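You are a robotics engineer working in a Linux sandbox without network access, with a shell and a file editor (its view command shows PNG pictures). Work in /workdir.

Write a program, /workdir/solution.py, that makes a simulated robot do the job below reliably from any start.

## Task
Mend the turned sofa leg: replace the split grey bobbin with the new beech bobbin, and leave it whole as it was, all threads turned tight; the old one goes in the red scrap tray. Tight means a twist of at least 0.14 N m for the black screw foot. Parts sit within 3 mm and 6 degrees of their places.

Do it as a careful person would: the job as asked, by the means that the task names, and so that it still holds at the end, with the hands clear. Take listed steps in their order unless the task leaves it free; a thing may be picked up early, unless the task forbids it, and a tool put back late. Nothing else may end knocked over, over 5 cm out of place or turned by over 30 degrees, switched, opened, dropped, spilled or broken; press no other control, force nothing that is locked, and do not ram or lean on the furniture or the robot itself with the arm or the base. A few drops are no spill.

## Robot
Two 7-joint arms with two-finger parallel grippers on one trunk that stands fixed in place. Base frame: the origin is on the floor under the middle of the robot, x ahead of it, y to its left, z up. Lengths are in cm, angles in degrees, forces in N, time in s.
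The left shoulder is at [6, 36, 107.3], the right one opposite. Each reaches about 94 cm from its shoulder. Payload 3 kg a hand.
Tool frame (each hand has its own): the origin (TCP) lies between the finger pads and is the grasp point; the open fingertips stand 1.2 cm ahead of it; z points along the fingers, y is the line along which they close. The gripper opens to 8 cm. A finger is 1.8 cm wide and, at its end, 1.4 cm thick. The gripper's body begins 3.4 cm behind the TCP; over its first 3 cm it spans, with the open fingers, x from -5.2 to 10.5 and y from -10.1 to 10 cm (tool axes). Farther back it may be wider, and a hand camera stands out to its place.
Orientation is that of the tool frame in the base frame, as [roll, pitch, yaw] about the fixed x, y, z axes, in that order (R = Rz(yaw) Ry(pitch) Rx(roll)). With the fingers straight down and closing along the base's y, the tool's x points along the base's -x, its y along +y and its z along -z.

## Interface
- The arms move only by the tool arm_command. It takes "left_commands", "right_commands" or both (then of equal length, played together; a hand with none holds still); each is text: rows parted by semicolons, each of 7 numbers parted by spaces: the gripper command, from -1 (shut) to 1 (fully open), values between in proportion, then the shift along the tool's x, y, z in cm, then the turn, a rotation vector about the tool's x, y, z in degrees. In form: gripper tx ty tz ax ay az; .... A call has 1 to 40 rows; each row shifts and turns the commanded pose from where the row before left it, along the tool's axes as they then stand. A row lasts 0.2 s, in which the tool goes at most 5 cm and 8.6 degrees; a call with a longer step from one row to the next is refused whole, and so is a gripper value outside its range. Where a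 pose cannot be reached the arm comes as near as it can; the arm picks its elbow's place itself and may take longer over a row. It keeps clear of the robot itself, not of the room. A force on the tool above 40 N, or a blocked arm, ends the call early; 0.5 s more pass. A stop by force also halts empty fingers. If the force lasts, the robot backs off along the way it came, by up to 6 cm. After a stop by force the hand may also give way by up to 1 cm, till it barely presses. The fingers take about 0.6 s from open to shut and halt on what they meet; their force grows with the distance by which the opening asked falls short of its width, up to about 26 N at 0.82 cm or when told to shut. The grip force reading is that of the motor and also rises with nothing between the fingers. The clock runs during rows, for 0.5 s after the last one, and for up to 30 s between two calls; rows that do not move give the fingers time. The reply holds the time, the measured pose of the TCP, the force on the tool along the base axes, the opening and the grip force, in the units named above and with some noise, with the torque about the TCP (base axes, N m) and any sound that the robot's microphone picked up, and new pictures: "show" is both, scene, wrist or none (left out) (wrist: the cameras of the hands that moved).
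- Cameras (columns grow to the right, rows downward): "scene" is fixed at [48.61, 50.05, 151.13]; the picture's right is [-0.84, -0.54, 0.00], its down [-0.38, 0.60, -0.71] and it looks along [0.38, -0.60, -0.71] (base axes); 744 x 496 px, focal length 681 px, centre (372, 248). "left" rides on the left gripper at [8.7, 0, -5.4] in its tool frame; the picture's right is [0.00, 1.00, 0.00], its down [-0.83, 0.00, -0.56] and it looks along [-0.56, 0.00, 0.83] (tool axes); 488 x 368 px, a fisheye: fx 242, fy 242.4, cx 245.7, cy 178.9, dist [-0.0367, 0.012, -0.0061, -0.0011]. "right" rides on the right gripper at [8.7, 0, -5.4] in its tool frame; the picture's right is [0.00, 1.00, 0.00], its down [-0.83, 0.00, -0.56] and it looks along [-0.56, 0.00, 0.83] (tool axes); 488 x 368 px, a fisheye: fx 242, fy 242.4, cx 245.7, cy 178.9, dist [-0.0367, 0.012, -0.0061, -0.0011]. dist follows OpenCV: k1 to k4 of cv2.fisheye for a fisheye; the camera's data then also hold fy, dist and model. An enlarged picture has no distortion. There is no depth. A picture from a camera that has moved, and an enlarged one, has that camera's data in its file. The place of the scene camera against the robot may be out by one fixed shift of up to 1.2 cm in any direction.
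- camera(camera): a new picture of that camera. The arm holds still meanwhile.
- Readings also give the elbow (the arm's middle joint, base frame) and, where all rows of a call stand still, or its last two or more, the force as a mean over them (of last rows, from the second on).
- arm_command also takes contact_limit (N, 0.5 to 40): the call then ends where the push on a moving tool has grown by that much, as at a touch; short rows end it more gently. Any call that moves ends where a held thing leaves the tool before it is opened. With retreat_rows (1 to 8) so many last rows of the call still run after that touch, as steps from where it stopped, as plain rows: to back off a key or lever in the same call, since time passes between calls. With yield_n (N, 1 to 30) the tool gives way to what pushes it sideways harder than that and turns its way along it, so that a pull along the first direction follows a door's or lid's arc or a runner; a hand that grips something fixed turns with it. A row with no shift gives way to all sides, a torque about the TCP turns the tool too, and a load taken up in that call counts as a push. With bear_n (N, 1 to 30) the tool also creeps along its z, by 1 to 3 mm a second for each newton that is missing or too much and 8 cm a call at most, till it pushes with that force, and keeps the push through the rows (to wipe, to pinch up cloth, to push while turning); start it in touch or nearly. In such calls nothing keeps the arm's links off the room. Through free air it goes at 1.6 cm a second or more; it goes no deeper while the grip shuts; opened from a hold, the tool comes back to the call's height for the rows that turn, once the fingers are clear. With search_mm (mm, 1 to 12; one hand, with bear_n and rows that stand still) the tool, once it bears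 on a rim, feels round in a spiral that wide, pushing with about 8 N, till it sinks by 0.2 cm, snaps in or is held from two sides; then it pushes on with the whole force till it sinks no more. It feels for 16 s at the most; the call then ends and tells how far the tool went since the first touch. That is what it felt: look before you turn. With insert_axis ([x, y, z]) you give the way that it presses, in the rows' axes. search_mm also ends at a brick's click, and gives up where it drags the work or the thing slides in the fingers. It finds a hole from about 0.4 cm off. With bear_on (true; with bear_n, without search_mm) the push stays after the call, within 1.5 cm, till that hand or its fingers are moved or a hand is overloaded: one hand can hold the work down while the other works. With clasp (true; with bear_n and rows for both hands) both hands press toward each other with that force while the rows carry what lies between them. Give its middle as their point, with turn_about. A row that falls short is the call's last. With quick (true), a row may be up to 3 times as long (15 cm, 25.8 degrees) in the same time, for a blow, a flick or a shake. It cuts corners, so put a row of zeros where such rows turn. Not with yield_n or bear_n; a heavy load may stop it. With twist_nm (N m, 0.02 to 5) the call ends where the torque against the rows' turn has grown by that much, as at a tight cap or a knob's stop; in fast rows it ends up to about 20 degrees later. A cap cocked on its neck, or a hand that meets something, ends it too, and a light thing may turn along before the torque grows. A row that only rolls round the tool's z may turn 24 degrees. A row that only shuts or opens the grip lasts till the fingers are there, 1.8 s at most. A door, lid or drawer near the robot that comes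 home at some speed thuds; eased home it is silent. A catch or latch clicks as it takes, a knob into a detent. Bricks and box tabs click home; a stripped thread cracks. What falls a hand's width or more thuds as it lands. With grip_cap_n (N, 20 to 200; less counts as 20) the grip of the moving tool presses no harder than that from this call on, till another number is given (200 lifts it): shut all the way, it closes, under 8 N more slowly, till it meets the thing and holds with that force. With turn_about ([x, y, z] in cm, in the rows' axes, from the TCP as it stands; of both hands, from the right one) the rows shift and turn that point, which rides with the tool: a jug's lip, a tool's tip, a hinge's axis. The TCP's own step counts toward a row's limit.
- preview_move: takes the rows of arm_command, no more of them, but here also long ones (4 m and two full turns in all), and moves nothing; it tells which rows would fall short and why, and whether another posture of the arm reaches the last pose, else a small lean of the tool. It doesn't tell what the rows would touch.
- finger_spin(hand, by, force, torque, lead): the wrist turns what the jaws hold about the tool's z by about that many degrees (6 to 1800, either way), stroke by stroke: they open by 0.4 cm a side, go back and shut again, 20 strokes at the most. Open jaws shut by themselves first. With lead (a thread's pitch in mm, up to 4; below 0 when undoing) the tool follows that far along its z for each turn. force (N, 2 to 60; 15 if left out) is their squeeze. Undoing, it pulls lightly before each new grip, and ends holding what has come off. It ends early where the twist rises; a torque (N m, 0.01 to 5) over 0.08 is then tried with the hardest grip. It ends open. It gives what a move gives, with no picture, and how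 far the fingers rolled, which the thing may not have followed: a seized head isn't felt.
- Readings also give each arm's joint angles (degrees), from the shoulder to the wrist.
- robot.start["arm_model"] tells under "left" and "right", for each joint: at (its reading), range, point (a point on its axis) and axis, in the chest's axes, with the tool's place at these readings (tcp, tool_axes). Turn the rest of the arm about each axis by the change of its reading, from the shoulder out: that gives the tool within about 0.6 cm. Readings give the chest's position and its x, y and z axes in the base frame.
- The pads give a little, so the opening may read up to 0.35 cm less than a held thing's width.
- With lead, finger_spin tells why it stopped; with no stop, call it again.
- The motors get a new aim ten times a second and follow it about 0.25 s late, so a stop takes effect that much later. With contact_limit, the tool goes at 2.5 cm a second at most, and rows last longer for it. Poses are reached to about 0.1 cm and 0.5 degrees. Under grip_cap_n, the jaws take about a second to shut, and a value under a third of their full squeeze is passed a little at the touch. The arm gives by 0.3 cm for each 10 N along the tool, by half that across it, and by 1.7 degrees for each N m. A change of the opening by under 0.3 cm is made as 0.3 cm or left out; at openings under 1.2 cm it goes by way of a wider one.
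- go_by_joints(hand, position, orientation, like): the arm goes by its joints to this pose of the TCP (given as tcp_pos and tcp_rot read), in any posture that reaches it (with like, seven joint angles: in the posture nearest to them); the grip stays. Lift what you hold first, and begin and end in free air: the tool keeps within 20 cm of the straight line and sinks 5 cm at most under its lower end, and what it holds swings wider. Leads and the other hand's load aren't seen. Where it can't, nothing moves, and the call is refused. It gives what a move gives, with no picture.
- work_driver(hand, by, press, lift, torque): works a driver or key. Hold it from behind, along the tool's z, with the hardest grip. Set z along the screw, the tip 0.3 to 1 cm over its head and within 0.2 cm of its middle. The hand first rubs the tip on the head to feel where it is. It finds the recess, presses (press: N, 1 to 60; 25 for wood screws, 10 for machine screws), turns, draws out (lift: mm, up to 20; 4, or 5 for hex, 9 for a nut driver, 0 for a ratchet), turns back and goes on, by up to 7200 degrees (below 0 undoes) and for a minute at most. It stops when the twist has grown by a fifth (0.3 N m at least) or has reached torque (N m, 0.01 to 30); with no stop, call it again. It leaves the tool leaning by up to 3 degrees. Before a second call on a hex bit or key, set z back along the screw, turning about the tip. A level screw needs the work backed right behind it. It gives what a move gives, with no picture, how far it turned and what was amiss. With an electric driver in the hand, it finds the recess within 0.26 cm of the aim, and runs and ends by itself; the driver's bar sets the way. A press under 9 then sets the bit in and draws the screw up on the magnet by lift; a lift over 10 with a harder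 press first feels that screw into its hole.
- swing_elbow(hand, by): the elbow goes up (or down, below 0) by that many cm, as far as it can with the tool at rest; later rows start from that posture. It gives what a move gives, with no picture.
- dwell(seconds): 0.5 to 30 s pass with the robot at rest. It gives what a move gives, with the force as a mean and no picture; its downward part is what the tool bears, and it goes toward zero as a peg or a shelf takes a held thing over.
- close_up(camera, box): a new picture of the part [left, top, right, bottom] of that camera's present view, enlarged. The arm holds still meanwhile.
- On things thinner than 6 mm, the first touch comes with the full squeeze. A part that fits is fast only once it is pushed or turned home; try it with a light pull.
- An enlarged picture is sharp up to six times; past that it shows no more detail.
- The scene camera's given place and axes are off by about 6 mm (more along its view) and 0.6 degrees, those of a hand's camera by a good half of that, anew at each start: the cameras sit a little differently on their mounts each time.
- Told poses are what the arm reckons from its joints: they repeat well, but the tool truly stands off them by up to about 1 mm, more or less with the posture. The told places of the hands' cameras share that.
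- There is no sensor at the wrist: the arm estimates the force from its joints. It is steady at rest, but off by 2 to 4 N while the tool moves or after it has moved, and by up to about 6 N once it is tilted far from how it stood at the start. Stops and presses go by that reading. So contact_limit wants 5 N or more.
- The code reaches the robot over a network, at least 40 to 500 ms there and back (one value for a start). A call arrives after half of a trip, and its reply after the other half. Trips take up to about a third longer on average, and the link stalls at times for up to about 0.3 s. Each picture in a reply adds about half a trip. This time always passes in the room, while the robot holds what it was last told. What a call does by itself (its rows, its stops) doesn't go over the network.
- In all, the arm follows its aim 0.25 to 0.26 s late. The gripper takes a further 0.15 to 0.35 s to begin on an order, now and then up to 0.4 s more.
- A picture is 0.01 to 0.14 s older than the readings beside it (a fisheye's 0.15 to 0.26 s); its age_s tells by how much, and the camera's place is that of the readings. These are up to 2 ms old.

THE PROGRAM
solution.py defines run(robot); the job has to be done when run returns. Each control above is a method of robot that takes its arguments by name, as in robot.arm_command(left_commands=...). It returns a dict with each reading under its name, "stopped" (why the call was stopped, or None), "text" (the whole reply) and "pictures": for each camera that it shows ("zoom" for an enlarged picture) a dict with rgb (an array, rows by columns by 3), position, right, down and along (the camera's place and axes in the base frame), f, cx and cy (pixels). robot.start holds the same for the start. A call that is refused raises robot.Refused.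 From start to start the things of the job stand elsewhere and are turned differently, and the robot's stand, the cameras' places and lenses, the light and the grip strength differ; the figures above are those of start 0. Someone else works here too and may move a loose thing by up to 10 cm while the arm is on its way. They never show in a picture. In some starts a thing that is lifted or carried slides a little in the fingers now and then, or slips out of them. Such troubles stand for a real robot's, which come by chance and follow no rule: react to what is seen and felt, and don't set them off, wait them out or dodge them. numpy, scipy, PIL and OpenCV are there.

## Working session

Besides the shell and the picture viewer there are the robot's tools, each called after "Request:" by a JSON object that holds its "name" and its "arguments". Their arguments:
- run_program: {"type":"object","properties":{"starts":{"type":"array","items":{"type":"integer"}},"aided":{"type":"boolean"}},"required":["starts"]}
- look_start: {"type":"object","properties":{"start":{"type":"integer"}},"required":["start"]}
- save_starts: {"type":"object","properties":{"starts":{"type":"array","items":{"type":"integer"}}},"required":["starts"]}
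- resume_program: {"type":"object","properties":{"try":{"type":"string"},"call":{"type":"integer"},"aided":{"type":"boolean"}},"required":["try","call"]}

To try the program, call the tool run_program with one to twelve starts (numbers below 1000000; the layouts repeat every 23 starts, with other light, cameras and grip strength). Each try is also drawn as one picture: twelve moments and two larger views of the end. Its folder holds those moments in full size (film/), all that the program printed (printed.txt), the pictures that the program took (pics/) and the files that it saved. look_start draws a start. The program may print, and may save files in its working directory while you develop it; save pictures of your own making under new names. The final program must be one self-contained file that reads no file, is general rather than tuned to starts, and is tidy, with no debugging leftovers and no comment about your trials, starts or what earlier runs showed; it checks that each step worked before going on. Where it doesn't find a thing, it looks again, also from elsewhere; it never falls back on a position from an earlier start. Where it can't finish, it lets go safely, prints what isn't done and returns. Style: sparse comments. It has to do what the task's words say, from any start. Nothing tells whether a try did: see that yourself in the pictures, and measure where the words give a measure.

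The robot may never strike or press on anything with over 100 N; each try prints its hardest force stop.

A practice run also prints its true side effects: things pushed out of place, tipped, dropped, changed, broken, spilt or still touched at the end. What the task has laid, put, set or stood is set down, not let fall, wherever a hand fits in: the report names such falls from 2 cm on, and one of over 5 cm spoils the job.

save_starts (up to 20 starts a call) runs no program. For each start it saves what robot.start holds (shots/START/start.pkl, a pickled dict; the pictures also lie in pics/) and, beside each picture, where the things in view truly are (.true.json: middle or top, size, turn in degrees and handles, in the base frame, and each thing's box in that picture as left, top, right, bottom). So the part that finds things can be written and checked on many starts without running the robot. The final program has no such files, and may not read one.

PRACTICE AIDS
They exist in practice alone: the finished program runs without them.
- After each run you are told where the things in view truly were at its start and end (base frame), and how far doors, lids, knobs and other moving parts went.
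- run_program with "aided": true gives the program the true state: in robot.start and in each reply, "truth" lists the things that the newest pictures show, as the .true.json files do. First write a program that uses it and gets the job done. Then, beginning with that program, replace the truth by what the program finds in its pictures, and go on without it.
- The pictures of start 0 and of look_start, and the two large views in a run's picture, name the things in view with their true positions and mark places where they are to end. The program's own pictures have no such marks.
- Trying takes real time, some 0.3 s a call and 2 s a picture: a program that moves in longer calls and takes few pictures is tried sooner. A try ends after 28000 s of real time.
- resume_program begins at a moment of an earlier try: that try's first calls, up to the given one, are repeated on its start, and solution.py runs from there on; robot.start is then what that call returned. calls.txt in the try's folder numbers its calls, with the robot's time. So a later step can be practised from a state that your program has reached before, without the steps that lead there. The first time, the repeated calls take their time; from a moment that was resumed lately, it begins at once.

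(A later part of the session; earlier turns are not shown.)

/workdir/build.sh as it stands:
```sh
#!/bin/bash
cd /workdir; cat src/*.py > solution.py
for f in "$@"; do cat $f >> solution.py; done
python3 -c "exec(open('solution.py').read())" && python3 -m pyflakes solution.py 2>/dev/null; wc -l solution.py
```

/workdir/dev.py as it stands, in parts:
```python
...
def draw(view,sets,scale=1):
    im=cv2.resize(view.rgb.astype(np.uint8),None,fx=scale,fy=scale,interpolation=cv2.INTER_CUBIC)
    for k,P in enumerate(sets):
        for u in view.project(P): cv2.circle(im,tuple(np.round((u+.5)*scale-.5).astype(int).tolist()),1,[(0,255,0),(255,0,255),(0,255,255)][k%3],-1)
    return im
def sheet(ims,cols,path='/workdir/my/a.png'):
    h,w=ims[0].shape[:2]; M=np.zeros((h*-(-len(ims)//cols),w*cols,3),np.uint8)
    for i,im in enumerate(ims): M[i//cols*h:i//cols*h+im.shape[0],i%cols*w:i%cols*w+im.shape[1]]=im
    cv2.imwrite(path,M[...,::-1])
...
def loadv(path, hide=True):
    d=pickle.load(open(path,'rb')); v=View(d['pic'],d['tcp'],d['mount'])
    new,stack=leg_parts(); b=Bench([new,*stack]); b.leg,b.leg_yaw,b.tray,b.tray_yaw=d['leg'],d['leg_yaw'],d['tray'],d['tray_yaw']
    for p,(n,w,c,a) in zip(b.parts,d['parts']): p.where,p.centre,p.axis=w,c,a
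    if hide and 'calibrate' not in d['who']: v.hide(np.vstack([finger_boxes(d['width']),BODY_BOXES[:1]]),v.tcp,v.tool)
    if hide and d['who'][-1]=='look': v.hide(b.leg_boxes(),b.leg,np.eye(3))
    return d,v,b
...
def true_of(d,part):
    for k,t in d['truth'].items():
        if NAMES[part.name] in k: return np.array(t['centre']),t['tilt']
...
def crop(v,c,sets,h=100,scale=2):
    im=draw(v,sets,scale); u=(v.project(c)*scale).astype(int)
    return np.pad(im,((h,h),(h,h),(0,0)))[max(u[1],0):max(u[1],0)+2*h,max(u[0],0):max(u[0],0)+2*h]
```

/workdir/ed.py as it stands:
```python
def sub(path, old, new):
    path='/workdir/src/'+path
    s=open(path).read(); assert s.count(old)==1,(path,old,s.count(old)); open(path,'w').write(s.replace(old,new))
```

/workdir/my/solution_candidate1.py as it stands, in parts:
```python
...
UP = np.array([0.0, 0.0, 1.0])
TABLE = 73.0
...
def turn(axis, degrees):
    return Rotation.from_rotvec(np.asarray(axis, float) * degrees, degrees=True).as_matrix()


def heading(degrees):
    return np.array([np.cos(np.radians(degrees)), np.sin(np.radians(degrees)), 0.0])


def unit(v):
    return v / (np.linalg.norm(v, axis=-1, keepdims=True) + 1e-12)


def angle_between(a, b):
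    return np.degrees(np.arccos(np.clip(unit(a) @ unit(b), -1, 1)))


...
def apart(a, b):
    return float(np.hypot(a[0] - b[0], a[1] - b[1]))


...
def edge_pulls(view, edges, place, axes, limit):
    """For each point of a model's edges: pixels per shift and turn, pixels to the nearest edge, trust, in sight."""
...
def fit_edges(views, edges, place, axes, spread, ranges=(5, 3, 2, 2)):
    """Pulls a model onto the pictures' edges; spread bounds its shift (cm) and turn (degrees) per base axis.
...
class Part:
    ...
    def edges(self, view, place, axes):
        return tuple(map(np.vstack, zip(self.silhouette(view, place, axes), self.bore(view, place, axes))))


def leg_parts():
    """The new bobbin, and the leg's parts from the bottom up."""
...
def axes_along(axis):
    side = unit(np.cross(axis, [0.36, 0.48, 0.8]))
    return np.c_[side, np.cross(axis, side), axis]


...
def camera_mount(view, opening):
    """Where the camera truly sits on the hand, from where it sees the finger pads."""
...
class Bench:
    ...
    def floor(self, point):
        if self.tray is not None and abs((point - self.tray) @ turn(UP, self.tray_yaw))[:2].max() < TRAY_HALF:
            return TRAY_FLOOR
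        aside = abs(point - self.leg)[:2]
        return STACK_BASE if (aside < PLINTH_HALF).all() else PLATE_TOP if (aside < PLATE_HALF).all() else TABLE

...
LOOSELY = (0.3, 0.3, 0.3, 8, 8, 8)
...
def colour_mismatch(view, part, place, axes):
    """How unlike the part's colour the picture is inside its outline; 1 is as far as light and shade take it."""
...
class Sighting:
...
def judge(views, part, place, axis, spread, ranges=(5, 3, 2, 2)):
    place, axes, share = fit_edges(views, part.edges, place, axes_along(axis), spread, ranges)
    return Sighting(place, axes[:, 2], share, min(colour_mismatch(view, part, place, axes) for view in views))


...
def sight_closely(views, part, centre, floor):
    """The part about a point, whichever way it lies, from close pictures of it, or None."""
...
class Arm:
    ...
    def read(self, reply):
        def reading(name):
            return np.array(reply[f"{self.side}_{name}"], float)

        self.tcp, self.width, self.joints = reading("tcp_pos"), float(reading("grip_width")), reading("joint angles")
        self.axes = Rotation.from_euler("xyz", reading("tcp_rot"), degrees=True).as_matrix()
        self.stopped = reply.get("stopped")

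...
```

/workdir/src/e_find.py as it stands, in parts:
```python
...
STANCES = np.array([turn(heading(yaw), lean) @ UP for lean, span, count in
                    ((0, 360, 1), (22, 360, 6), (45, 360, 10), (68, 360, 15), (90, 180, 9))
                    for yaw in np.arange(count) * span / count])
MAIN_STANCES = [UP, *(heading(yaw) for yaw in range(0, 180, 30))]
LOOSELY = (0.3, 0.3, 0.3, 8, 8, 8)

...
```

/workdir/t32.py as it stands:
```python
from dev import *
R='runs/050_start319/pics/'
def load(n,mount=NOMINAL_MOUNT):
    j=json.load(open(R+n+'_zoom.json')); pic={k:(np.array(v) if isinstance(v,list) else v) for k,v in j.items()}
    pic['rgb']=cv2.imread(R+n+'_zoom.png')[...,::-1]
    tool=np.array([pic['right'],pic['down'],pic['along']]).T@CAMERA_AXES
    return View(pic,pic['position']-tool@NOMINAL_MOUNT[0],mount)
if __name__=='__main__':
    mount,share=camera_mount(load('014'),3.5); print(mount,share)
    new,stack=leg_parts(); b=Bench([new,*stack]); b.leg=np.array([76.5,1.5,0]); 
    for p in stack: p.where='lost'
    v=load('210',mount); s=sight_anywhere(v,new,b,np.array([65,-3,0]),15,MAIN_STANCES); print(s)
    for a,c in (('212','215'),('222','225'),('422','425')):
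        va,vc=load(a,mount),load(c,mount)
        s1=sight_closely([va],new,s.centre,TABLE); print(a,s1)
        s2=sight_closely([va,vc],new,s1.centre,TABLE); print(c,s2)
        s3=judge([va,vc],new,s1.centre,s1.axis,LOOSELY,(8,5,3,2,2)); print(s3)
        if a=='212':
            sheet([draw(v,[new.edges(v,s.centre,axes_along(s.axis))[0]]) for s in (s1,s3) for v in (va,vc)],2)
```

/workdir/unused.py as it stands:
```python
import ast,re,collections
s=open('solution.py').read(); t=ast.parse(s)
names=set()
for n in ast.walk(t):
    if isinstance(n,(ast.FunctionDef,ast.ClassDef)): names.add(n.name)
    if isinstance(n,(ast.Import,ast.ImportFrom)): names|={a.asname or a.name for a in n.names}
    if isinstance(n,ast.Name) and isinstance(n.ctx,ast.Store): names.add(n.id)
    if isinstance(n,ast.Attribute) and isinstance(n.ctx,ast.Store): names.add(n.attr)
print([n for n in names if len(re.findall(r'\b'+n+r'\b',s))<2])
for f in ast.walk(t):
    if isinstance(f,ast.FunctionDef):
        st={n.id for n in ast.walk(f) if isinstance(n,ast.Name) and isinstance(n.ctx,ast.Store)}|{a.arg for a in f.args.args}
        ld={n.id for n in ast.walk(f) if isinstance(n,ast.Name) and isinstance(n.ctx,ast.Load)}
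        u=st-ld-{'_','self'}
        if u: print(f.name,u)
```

View /workdir/my/a.png

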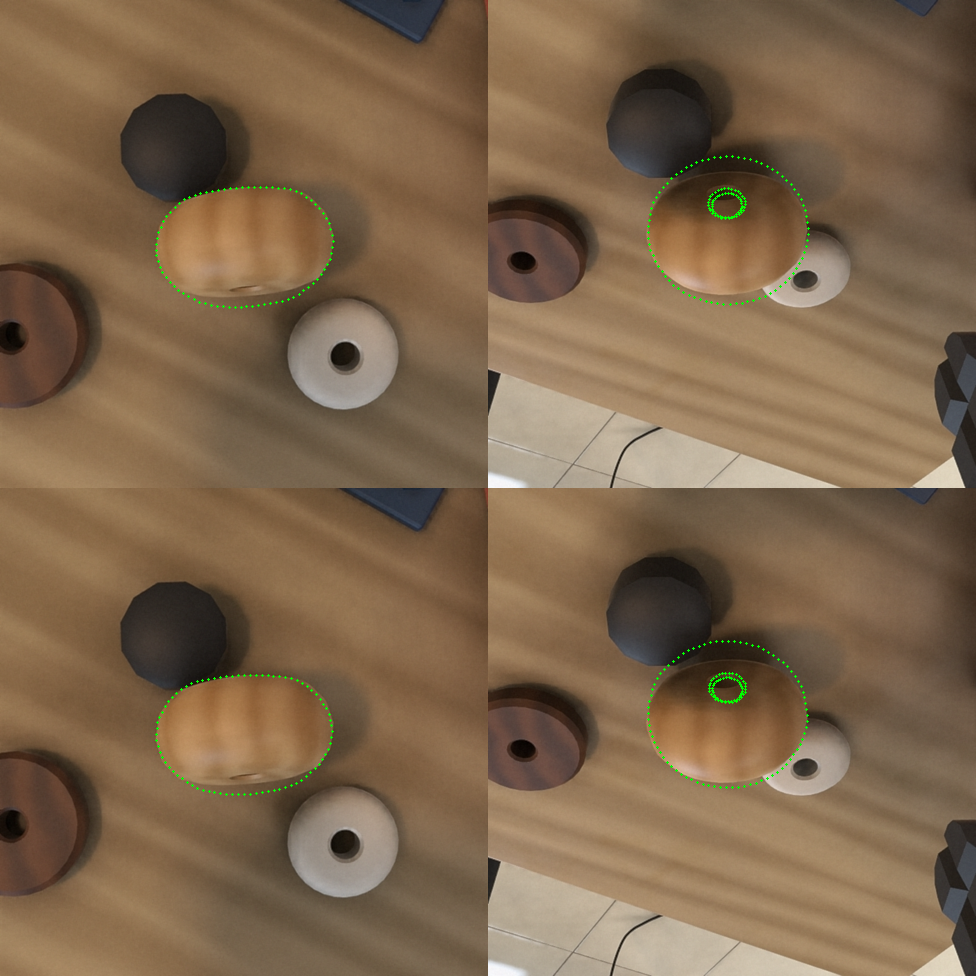

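```bash
cd /workdir && cat > t33.py <<'E'
from t32 import *
mount,share=camera_mount(load('014'),3.5)
new,stack=leg_parts()
va,vc=load('212',mount),load('215',mount)
for z in (-0.3,-0.2,-0.1,0,0.1):
    s=judge([va,vc],new,np.array([64.92,-2.88,75.48]),unit(np.array([0.83,0.54,z])),LOOSELY,(8,5,3,2,2)); print(z,s)
s=judge([va,vc],new,np.array([64.92,-2.88,75.48]),unit(np.array([0.83,0.54,-0.16])),LOOSELY,(8,5,3,2,2)); print(s)
for v in (va,vc):
    _,miss,trust,seen=edge_pulls(v,new.edges,s.centre,axes_along(s.axis),4); print(np.round(miss,1)); print(np.round(trust,1))
sheet([crop(v,s.centre,[new.edges(v,s.centre,axes_along(s.axis))[0]],h=300,scale=3) for v in (va,vc)],2)
E
python3 t33.py
```

```text
-0.3 Sighting(centre=array([64.88, -2.84, 75.31]), axis=array([ 0.82,  0.55, -0.17]), share=0.7375, mismatch=0.09254041244880322)
-0.2 Sighting(centre=array([64.89, -2.85, 75.31]), axis=array([ 0.82,  0.55, -0.17]), share=0.74375, mismatch=0.06779379302587621)
-0.1 Sighting(centre=array([64.89, -2.85, 75.31]), axis=array([ 0.82,  0.55, -0.17]), share=0.75625, mismatch=0.0974823266692196)
0 Sighting(centre=array([64.93, -2.85, 75.52]), axis=array([0.85, 0.53, 0.04]), share=0.45535714285714285, mismatch=0.09216925648011065)
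0.1 Sighting(centre=array([64.93, -2.85, 75.51]), axis=array([0.85, 0.53, 0.03]), share=0.44642857142857145, mismatch=0.08694157176086595)
Sighting(centre=array([64.89, -2.85, 75.31]), axis=array([ 0.82,  0.55, -0.17]), share=0.75, mismatch=0.10573817146608201)
[ 2.   1.7  1.8  1.7  2.8  2.2  1.9  2.6  2.  -0.9 -2.  -1.3 -0.6 -0.4 -0.1  0.1  0.   0.2  0.3  0.   0.3 -0.  -0.3 -0.1 -0.4 -0.7 -1.4 -1.7 -2.5 -3.5 -4.6 -3.3 -1.1
 -1.1 -1.8 -0.6 -0.5 -2.3 -1.9 -2.  -1.6 -1.5 -1.9 -1.9 -0.3  0.5  0.1  0.4  1.4  1.1  0.1 -0.2 -0.5 -0.5 -0.5 -0.2 -0.3  0.   0.   0.1  0.3  0.1  0.3 -0.1 -0.  -0.5
 -0.8 -0.6 -0.3 -0.2  1.2  1.   1.1  0.4  0.3  3.6  3.2  2.3  2.5  2.5]
[1. 1. 1. 1. 1. 1. 1. 1. 1. 1. 1. 1. 1. 1. 1. 1. 1. 1. 1. 1. 1. 1. 1. 1. 1. 1. 1. 1. 1. 1. 1. 1. 1. 1. 1. 1. 1. 1. 1. 1. 1. 1. 1. 1. 1. 1. 1. 1. 1. 1. 1. 1. 1. 1. 1. 1.
 1. 1. 1. 1. 1. 1. 1. 1. 1. 1. 1. 1. 1. 1. 1. 1. 1. 1. 1. 1. 1. 1. 1. 1.]
[ 0.3 -0.6 -1.8 -1.6 -0.3  0.4  0.5 -0.2 -0.5 -0.8 -0.5  0.2  0.1 -1.2  0.3 -0.  -0.3 -0.5 -0.6 -0.9 -0.9 -0.8 -0.6 -0.6 -0.3  0.4  0.5  0.2  0.1 -0.2 -0.3  0.1  0.6
  0.7  0.   0.3  0.3 -0.3  0.2  0.6 -1.3 -1.  -0.2  0.2  0.1  0.3 -0.2  0.1  0.9 -0.5 -1.2 -2.5 -2.9 -0.  -0.9 -1.4 -1.3 -1.6 -1.5 -1.8 -1.9 -1.9 -1.6 -1.2 -1.3 -1.
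 -0.5 -0.2 -0.7 -0.   0.4 -0.2 -0.5 -1.   1.7 -1.4 -0.9  0.2  0.1  0.4]
[1.  1.  0.4 1.  1.  1.  1.  1.  1.  1.  1.  1.  1.  1.  1.  1.  1.  1.  1.  1.  1.  1.  1.  1.  1.  1.  1.  1.  1.  1.  1.  1.  1.  1.  1.  1.  1.  1.  1.  1.  1.  1.
 1.  1.  1.  1.  1.  1.  1.  1.  1.  1.  1.  1.  1.  1.  1.  1.  1.  1.  1.  1.  1.  1.  1.  1.  1.  1.  1.  1.  1.  1.  1.  1.  1.  1.  1.  1.  1.  1. ]
```

View /workdir/my/a.png

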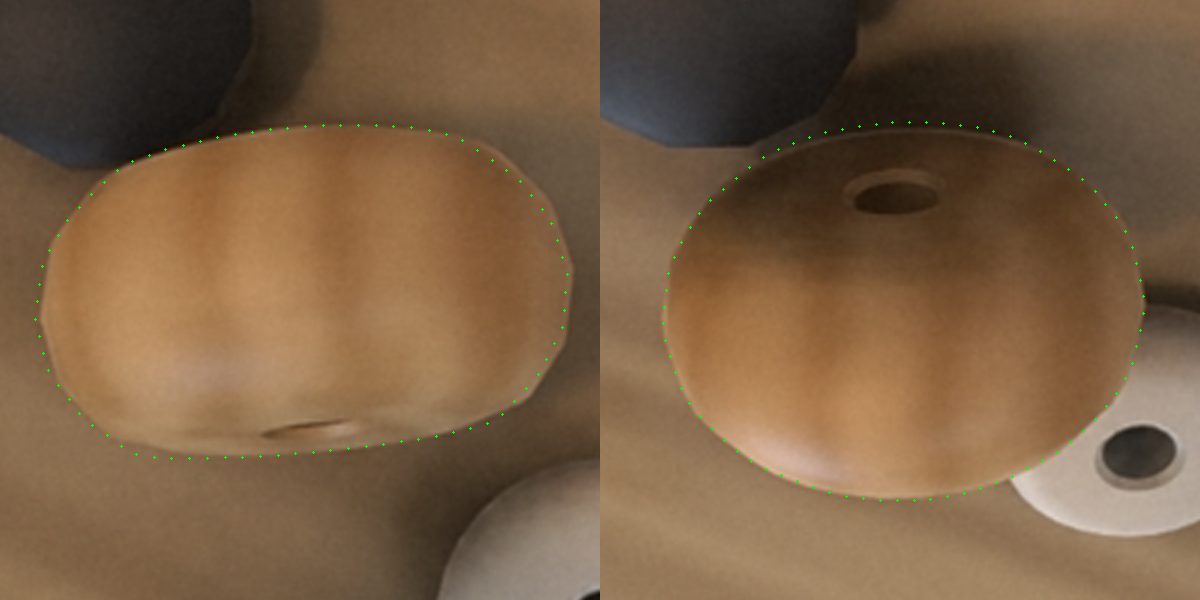

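```bash
cd /workdir && cp -r src src_v2 && cat > t34.py <<'E'
import t32
from t32 import *
import dev, sys
from multiprocessing import Pool
OLD=dev.STANCES; old_judge=dev.judge
NEW=np.array([turn(heading(yaw), lean) @ UP for lean, span, count in
   ((0, 360, 1), (22, 360, 6), (45, 360, 10), (66, 360, 15), (79, 360, 18), (90, 180, 9)) for yaw in np.arange(count) * span / count])
def judge2(views, part, place, axis, spread, ranges=(5, 3, 2, 2)):
    place, axes, share = fit_edges(views, part.edges, place, axes_along(axis), spread, ranges)
    if len(views) > 1:
        share = np.mean([fit_edges([view], part.edges, place, axes, (0.03, 0.03, 0.03, 0, 0, 0), (3, 2))[2] for view in views])
    return Sighting(place, axes[:, 2], share, min(colour_mismatch(view, part, place, axes) for view in views))
def both(views,part,c,floor):
    out=[]
    for st,j in ((OLD,old_judge),(NEW,judge2)):
        dev.STANCES,dev.judge=st,j
        s=dev.sight_closely(views[:1],part,c,floor); s=s and dev.sight_closely(views,part,s.centre,floor); out.append(s)
    return out
def one(a):
    pa,pb,name=a
    d,va,b=loadv(pa); d2,vb,_=loadv(pb); part=next(p for p in b.parts if p.name==name); t=true_of(d,part) or true_of(d2,part)
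    r=both([va,vb],part,d['centre'],b.floor(d['centre']))
    f=lambda s: 'None' if s is None else 'e%.2f tilt%3.0f sh%.2f'%(apart(s.centre,t[0]) if t else -1,angle_between(s.axis,UP),s.share)
    return '%s %s true %s | %s | %s'%(pa[5:-4],name,t and t[1],f(r[0]),f(r[1]))
if __name__=='__main__':
    mount,share=camera_mount(load('014'),3.5); new,stack=leg_parts()
    for a,c in (('212','215'),('222','225'),('422','425')):
        print(a,[s and (s.axis.round(2),round(s.share,2)) for s in both([load(a,mount),load(c,mount)],new,np.array([64.97,-2.84,75.49]),TABLE)])
    jobs=[]
    for r in sorted(glob.glob('runs/0[345]*')):
        try: L=open(r+'/dev.txt').read().split('\n')
        except: continue
        for i,l in enumerate(L[:-1]):
            w=l.split()
            if len(w)>3 and w[1]=='view' and w[3].endswith('examine/look') and 'sight_closely' in L[i+1]:
                n=int(w[2]); name=L[i+1].split('sight_closely ')[1].split(' [')[0].split(' None')[0]
                tilt=L[i+1].split('tilt ')[1].split()[0] if 'tilt ' in L[i+1] else '?'
                if tilt not in('0',) or len(jobs)%6==0: jobs.append((r+'/v%03d.pkl'%(n-1),r+'/v%03d.pkl'%n,name))
    print(len(jobs),flush=True)
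    for l in Pool(2).imap(one,jobs[-40:]): print(l,flush=True)
E
export OMP_NUM_THREADS=1; timeout 570 python3 t34.py
```

```text
212 [None, (array([-0.82, -0.55,  0.17]), np.float64(0.83))]
222 [(array([ 0.83,  0.54, -0.13]), 0.64), (array([-0.81, -0.56,  0.17]), np.float64(0.84))]
422 [(array([-0.79, -0.56,  0.25]), 0.65), (array([-0.81, -0.56,  0.17]), np.float64(0.76))]
4
030_start16/v002 baluster true 0 | e0.08 tilt  0 sh0.75 | e0.08 tilt  0 sh0.76
030_start16/v010 foot true 86 | e0.08 tilt 86 sh0.99 | e0.08 tilt 86 sh0.99
030_start16/v021 foot true 86 | e0.05 tilt 86 sh0.99 | e0.05 tilt 86 sh0.99
041_start224/v011 bead true 40 | e0.12 tilt 38 sh0.71 | e0.12 tilt 38 sh0.72
```

```bash
cd /workdir && python3 - <<'E'
s=open('t34.py').read()
s=s.replace("'runs/0[345]*'","'runs/0[12345]*'").replace("if tilt not in('0',) or len(jobs)%6==0:","if tilt not in('0',) or i%5==0:")
s=s.replace("for a,c in (('212','215'),('222','225'),('422','425')):","for a,c in ():")
s=s.replace("def one(a):\n","def one(a):\n    try: return one_(a)\n    except Exception as e: return 'ERR '+repr(e)[:50]\ndef one_(a):\n")
open('t34.py','w').write(s)
E
export OMP_NUM_THREADS=1; timeout 575 python3 t34.py
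```

```text
51
023_start16/v083 foot true 180 | e0.06 tilt177 sh0.98 | e0.05 tilt178 sh0.99
023_start16/v086 foot true 90 | e0.07 tilt 91 sh0.97 | e0.07 tilt 91 sh0.97
023_start16/v091 foot true 90 | e0.04 tilt 91 sh0.96 | e0.04 tilt 91 sh0.99
023_start16/v096 foot true 90 | e0.04 tilt 91 sh0.99 | e0.04 tilt 91 sh0.99
023_start16/v101 foot true 90 | e0.05 tilt 91 sh0.97 | e0.05 tilt 91 sh0.98
023_start16/v104 foot true 0 | e0.04 tilt  2 sh0.97 | e0.04 tilt  2 sh0.97
026_start16/v004 baluster true 0 | e0.14 tilt  4 sh0.74 | e0.14 tilt  4 sh0.78
026_start16/v012 foot true 0 | e0.02 tilt  2 sh0.97 | e0.02 tilt  2 sh0.98
026_start16/v020 baluster true 0 | e0.00 tilt  1 sh0.77 | e0.00 tilt  1 sh0.76
026_start16/v028 baluster true 0 | e0.04 tilt  1 sh0.78 | e0.04 tilt  1 sh0.83
026_start16/v036 foot true 90 | e0.04 tilt 90 sh0.96 | e0.03 tilt 90 sh1.00
026_start16/v039 foot true 0 | e0.17 tilt  4 sh0.74 | e0.15 tilt  5 sh0.84
026_start16/v068 baluster true 131 | None | None
026_start16/v071 baluster true 131 | None | None
026_start16/v121 baluster true 131 | None | None
026_start16/v148 baluster true 131 | None | None
026_start16/v173 baluster true 131 | None | None
026_start16/v201 baluster true 131 | None | None
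026_start16/v226 baluster true 131 | None | None
026_start16/v255 baluster true 131 | None | None
026_start16/v281 baluster true 131 | None | None
026_start16/v305 baluster true 131 | None | None
026_start16/v308 baluster true 131 | None | None
026_start16/v336 baluster true 131 | None | None
026_start16/v364 baluster true 131 | None | None
026_start16/v389 baluster true 131 | None | None
026_start16/v413 baluster true 131 | None | None
026_start16/v416 baluster true 131 | None | None
027_start16/v004 baluster true 180 | e0.05 tilt179 sh0.83 | e0.05 tilt179 sh0.85
028_start16/v010 baluster true 180 | e0.02 tilt179 sh0.86 | e0.02 tilt179 sh0.86
```

```bash
cd /workdir && grep -A2 -E "view (67|68|70|71) " runs/026_start16/dev.txt | cut -c1-170; cat > t35.py <<'E'
from dev import *
ims=[]
for n in (67,68):
    d,v,b=loadv('runs/026_start16/v%03d.pkl'%n); part=b.parts[3]; t=true_of(d,part); print(d['centre'],t,d['mount'][0],d['side'])
    s=sight_closely([v],part,t[0],TABLE); print(s)
    ims.append(draw(v,[part.edges(v,s.centre,axes_along(s.axis))[0]] if s else []))
sheet(ims,2)
E
python3 t35.py
```

```text
 920.9   view 67 search/look_down/look call 264
 920.9     sight_anywhere baluster [92.08 -9.33 75.07] ax[ 0.98 -0.02  0.2 ] share 0.78 mis 0.75 err [42.28 18.67 73.37] tilt 131 2.5s
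 925.9   view 68 search/examine/look_down/look call 266
 925.9     sight_closely baluster [91.74 -8.58 75.08] ax[-0.98  0.17  0.08] share 0.70 mis 0.40 err [41.94 19.42 73.38] tilt 131 3.1s
 931.2   view 69 search/examine/look call 268
--
 938.9   view 70 search/look_down/look call 270
 938.9     sight_anywhere baluster [92.02 -8.26 75.09] ax[ 0.45  0.89 -0.01] share 0.70 mis 0.94 err [42.22 19.74 73.39] tilt 131 3.0s
 944.5   view 71 search/examine/look_down/look call 272
 944.5     sight_closely baluster [91.92 -8.91 74.6 ] ax[ 0.99 -0.11 -0.02] share 0.71 mis 0.39 err [42.12 19.09 72.9 ] tilt 131 3.8s
 950.3   view 72 search/examine/look call 274
[81.49 -3.5  74.  ] (array([ 49.8, -28. ,   1.7]), 131) [ 8.85 -0.05 -5.33] right
None
[92.08 -9.33 74.  ] (array([ 49.8, -28. ,   1.7]), 131) [ 8.85 -0.05 -5.33] right
None
```

View /workdir/my/a.png

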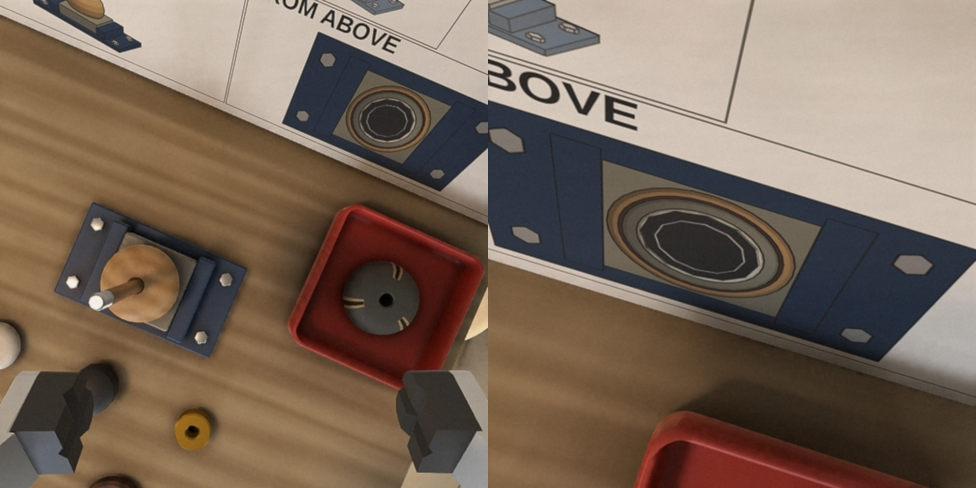

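```bash
cd /workdir && python3 - <<'E'
from ed import sub
sub('e_find.py','(68, 360, 15), (90, 180, 9))','(66, 360, 15), (79, 360, 18), (90, 180, 9))')
sub('e_find.py','LOOSELY = (0.3, 0.3, 0.3, 8, 8, 8)','LOOSELY, BARELY = (0.3, 0.3, 0.3, 8, 8, 8), (0.03, 0.03, 0.03, 0, 0, 0)')
sub('e_find.py','''    place, axes, share = fit_edges(views, part.edges, place, axes_along(axis), spread, ranges)
''','''    """Fits the part to the pictures, which may disagree about its place by the arm's own error."""
    place, axes, share = fit_edges(views, part.edges, place, axes_along(axis), spread, ranges)
    if len(views) > 1:
        share = np.mean([fit_edges([view], part.edges, place, axes, BARELY, (3, 2))[2] for view in views])
''')
E
./build.sh; awk 'length>120{print FILENAME": "FNR}' solution.py; python3 unused.py; python3 t32.py | cut -c1-150 | grep -E "^[0-9]"; cp solution.py my/solution_candidate2.py
```

```text
1458 solution.py
['__post_init__']
212 Sighting(centre=array([64.91, -2.89, 75.34]), axis=array([-0.82, -0.54,  0.17]), share=0.8125, mismatch=0.0785835934896027)
215 Sighting(centre=array([64.88, -2.85, 75.31]), axis=array([-0.82, -0.55,  0.17]), share=np.float64(0.825), mismatch=0.10676485847740913)
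222 Sighting(centre=array([64.92, -2.89, 75.37]), axis=array([-0.82, -0.55,  0.16]), share=0.8125, mismatch=0.04380948417475399)
225 Sighting(centre=array([64.89, -2.85, 75.35]), axis=array([ 0.82,  0.55, -0.17]), share=np.float64(0.79375), mismatch=0.05494574804382357)
422 Sighting(centre=array([64.93, -2.89, 75.35]), axis=array([-0.82, -0.54,  0.16]), share=0.8, mismatch=0.043215737261927005)
425 Sighting(centre=array([64.89, -2.83, 75.33]), axis=array([-0.81, -0.56,  0.17]), share=np.float64(0.7625), mismatch=0.09053356826443801)
```

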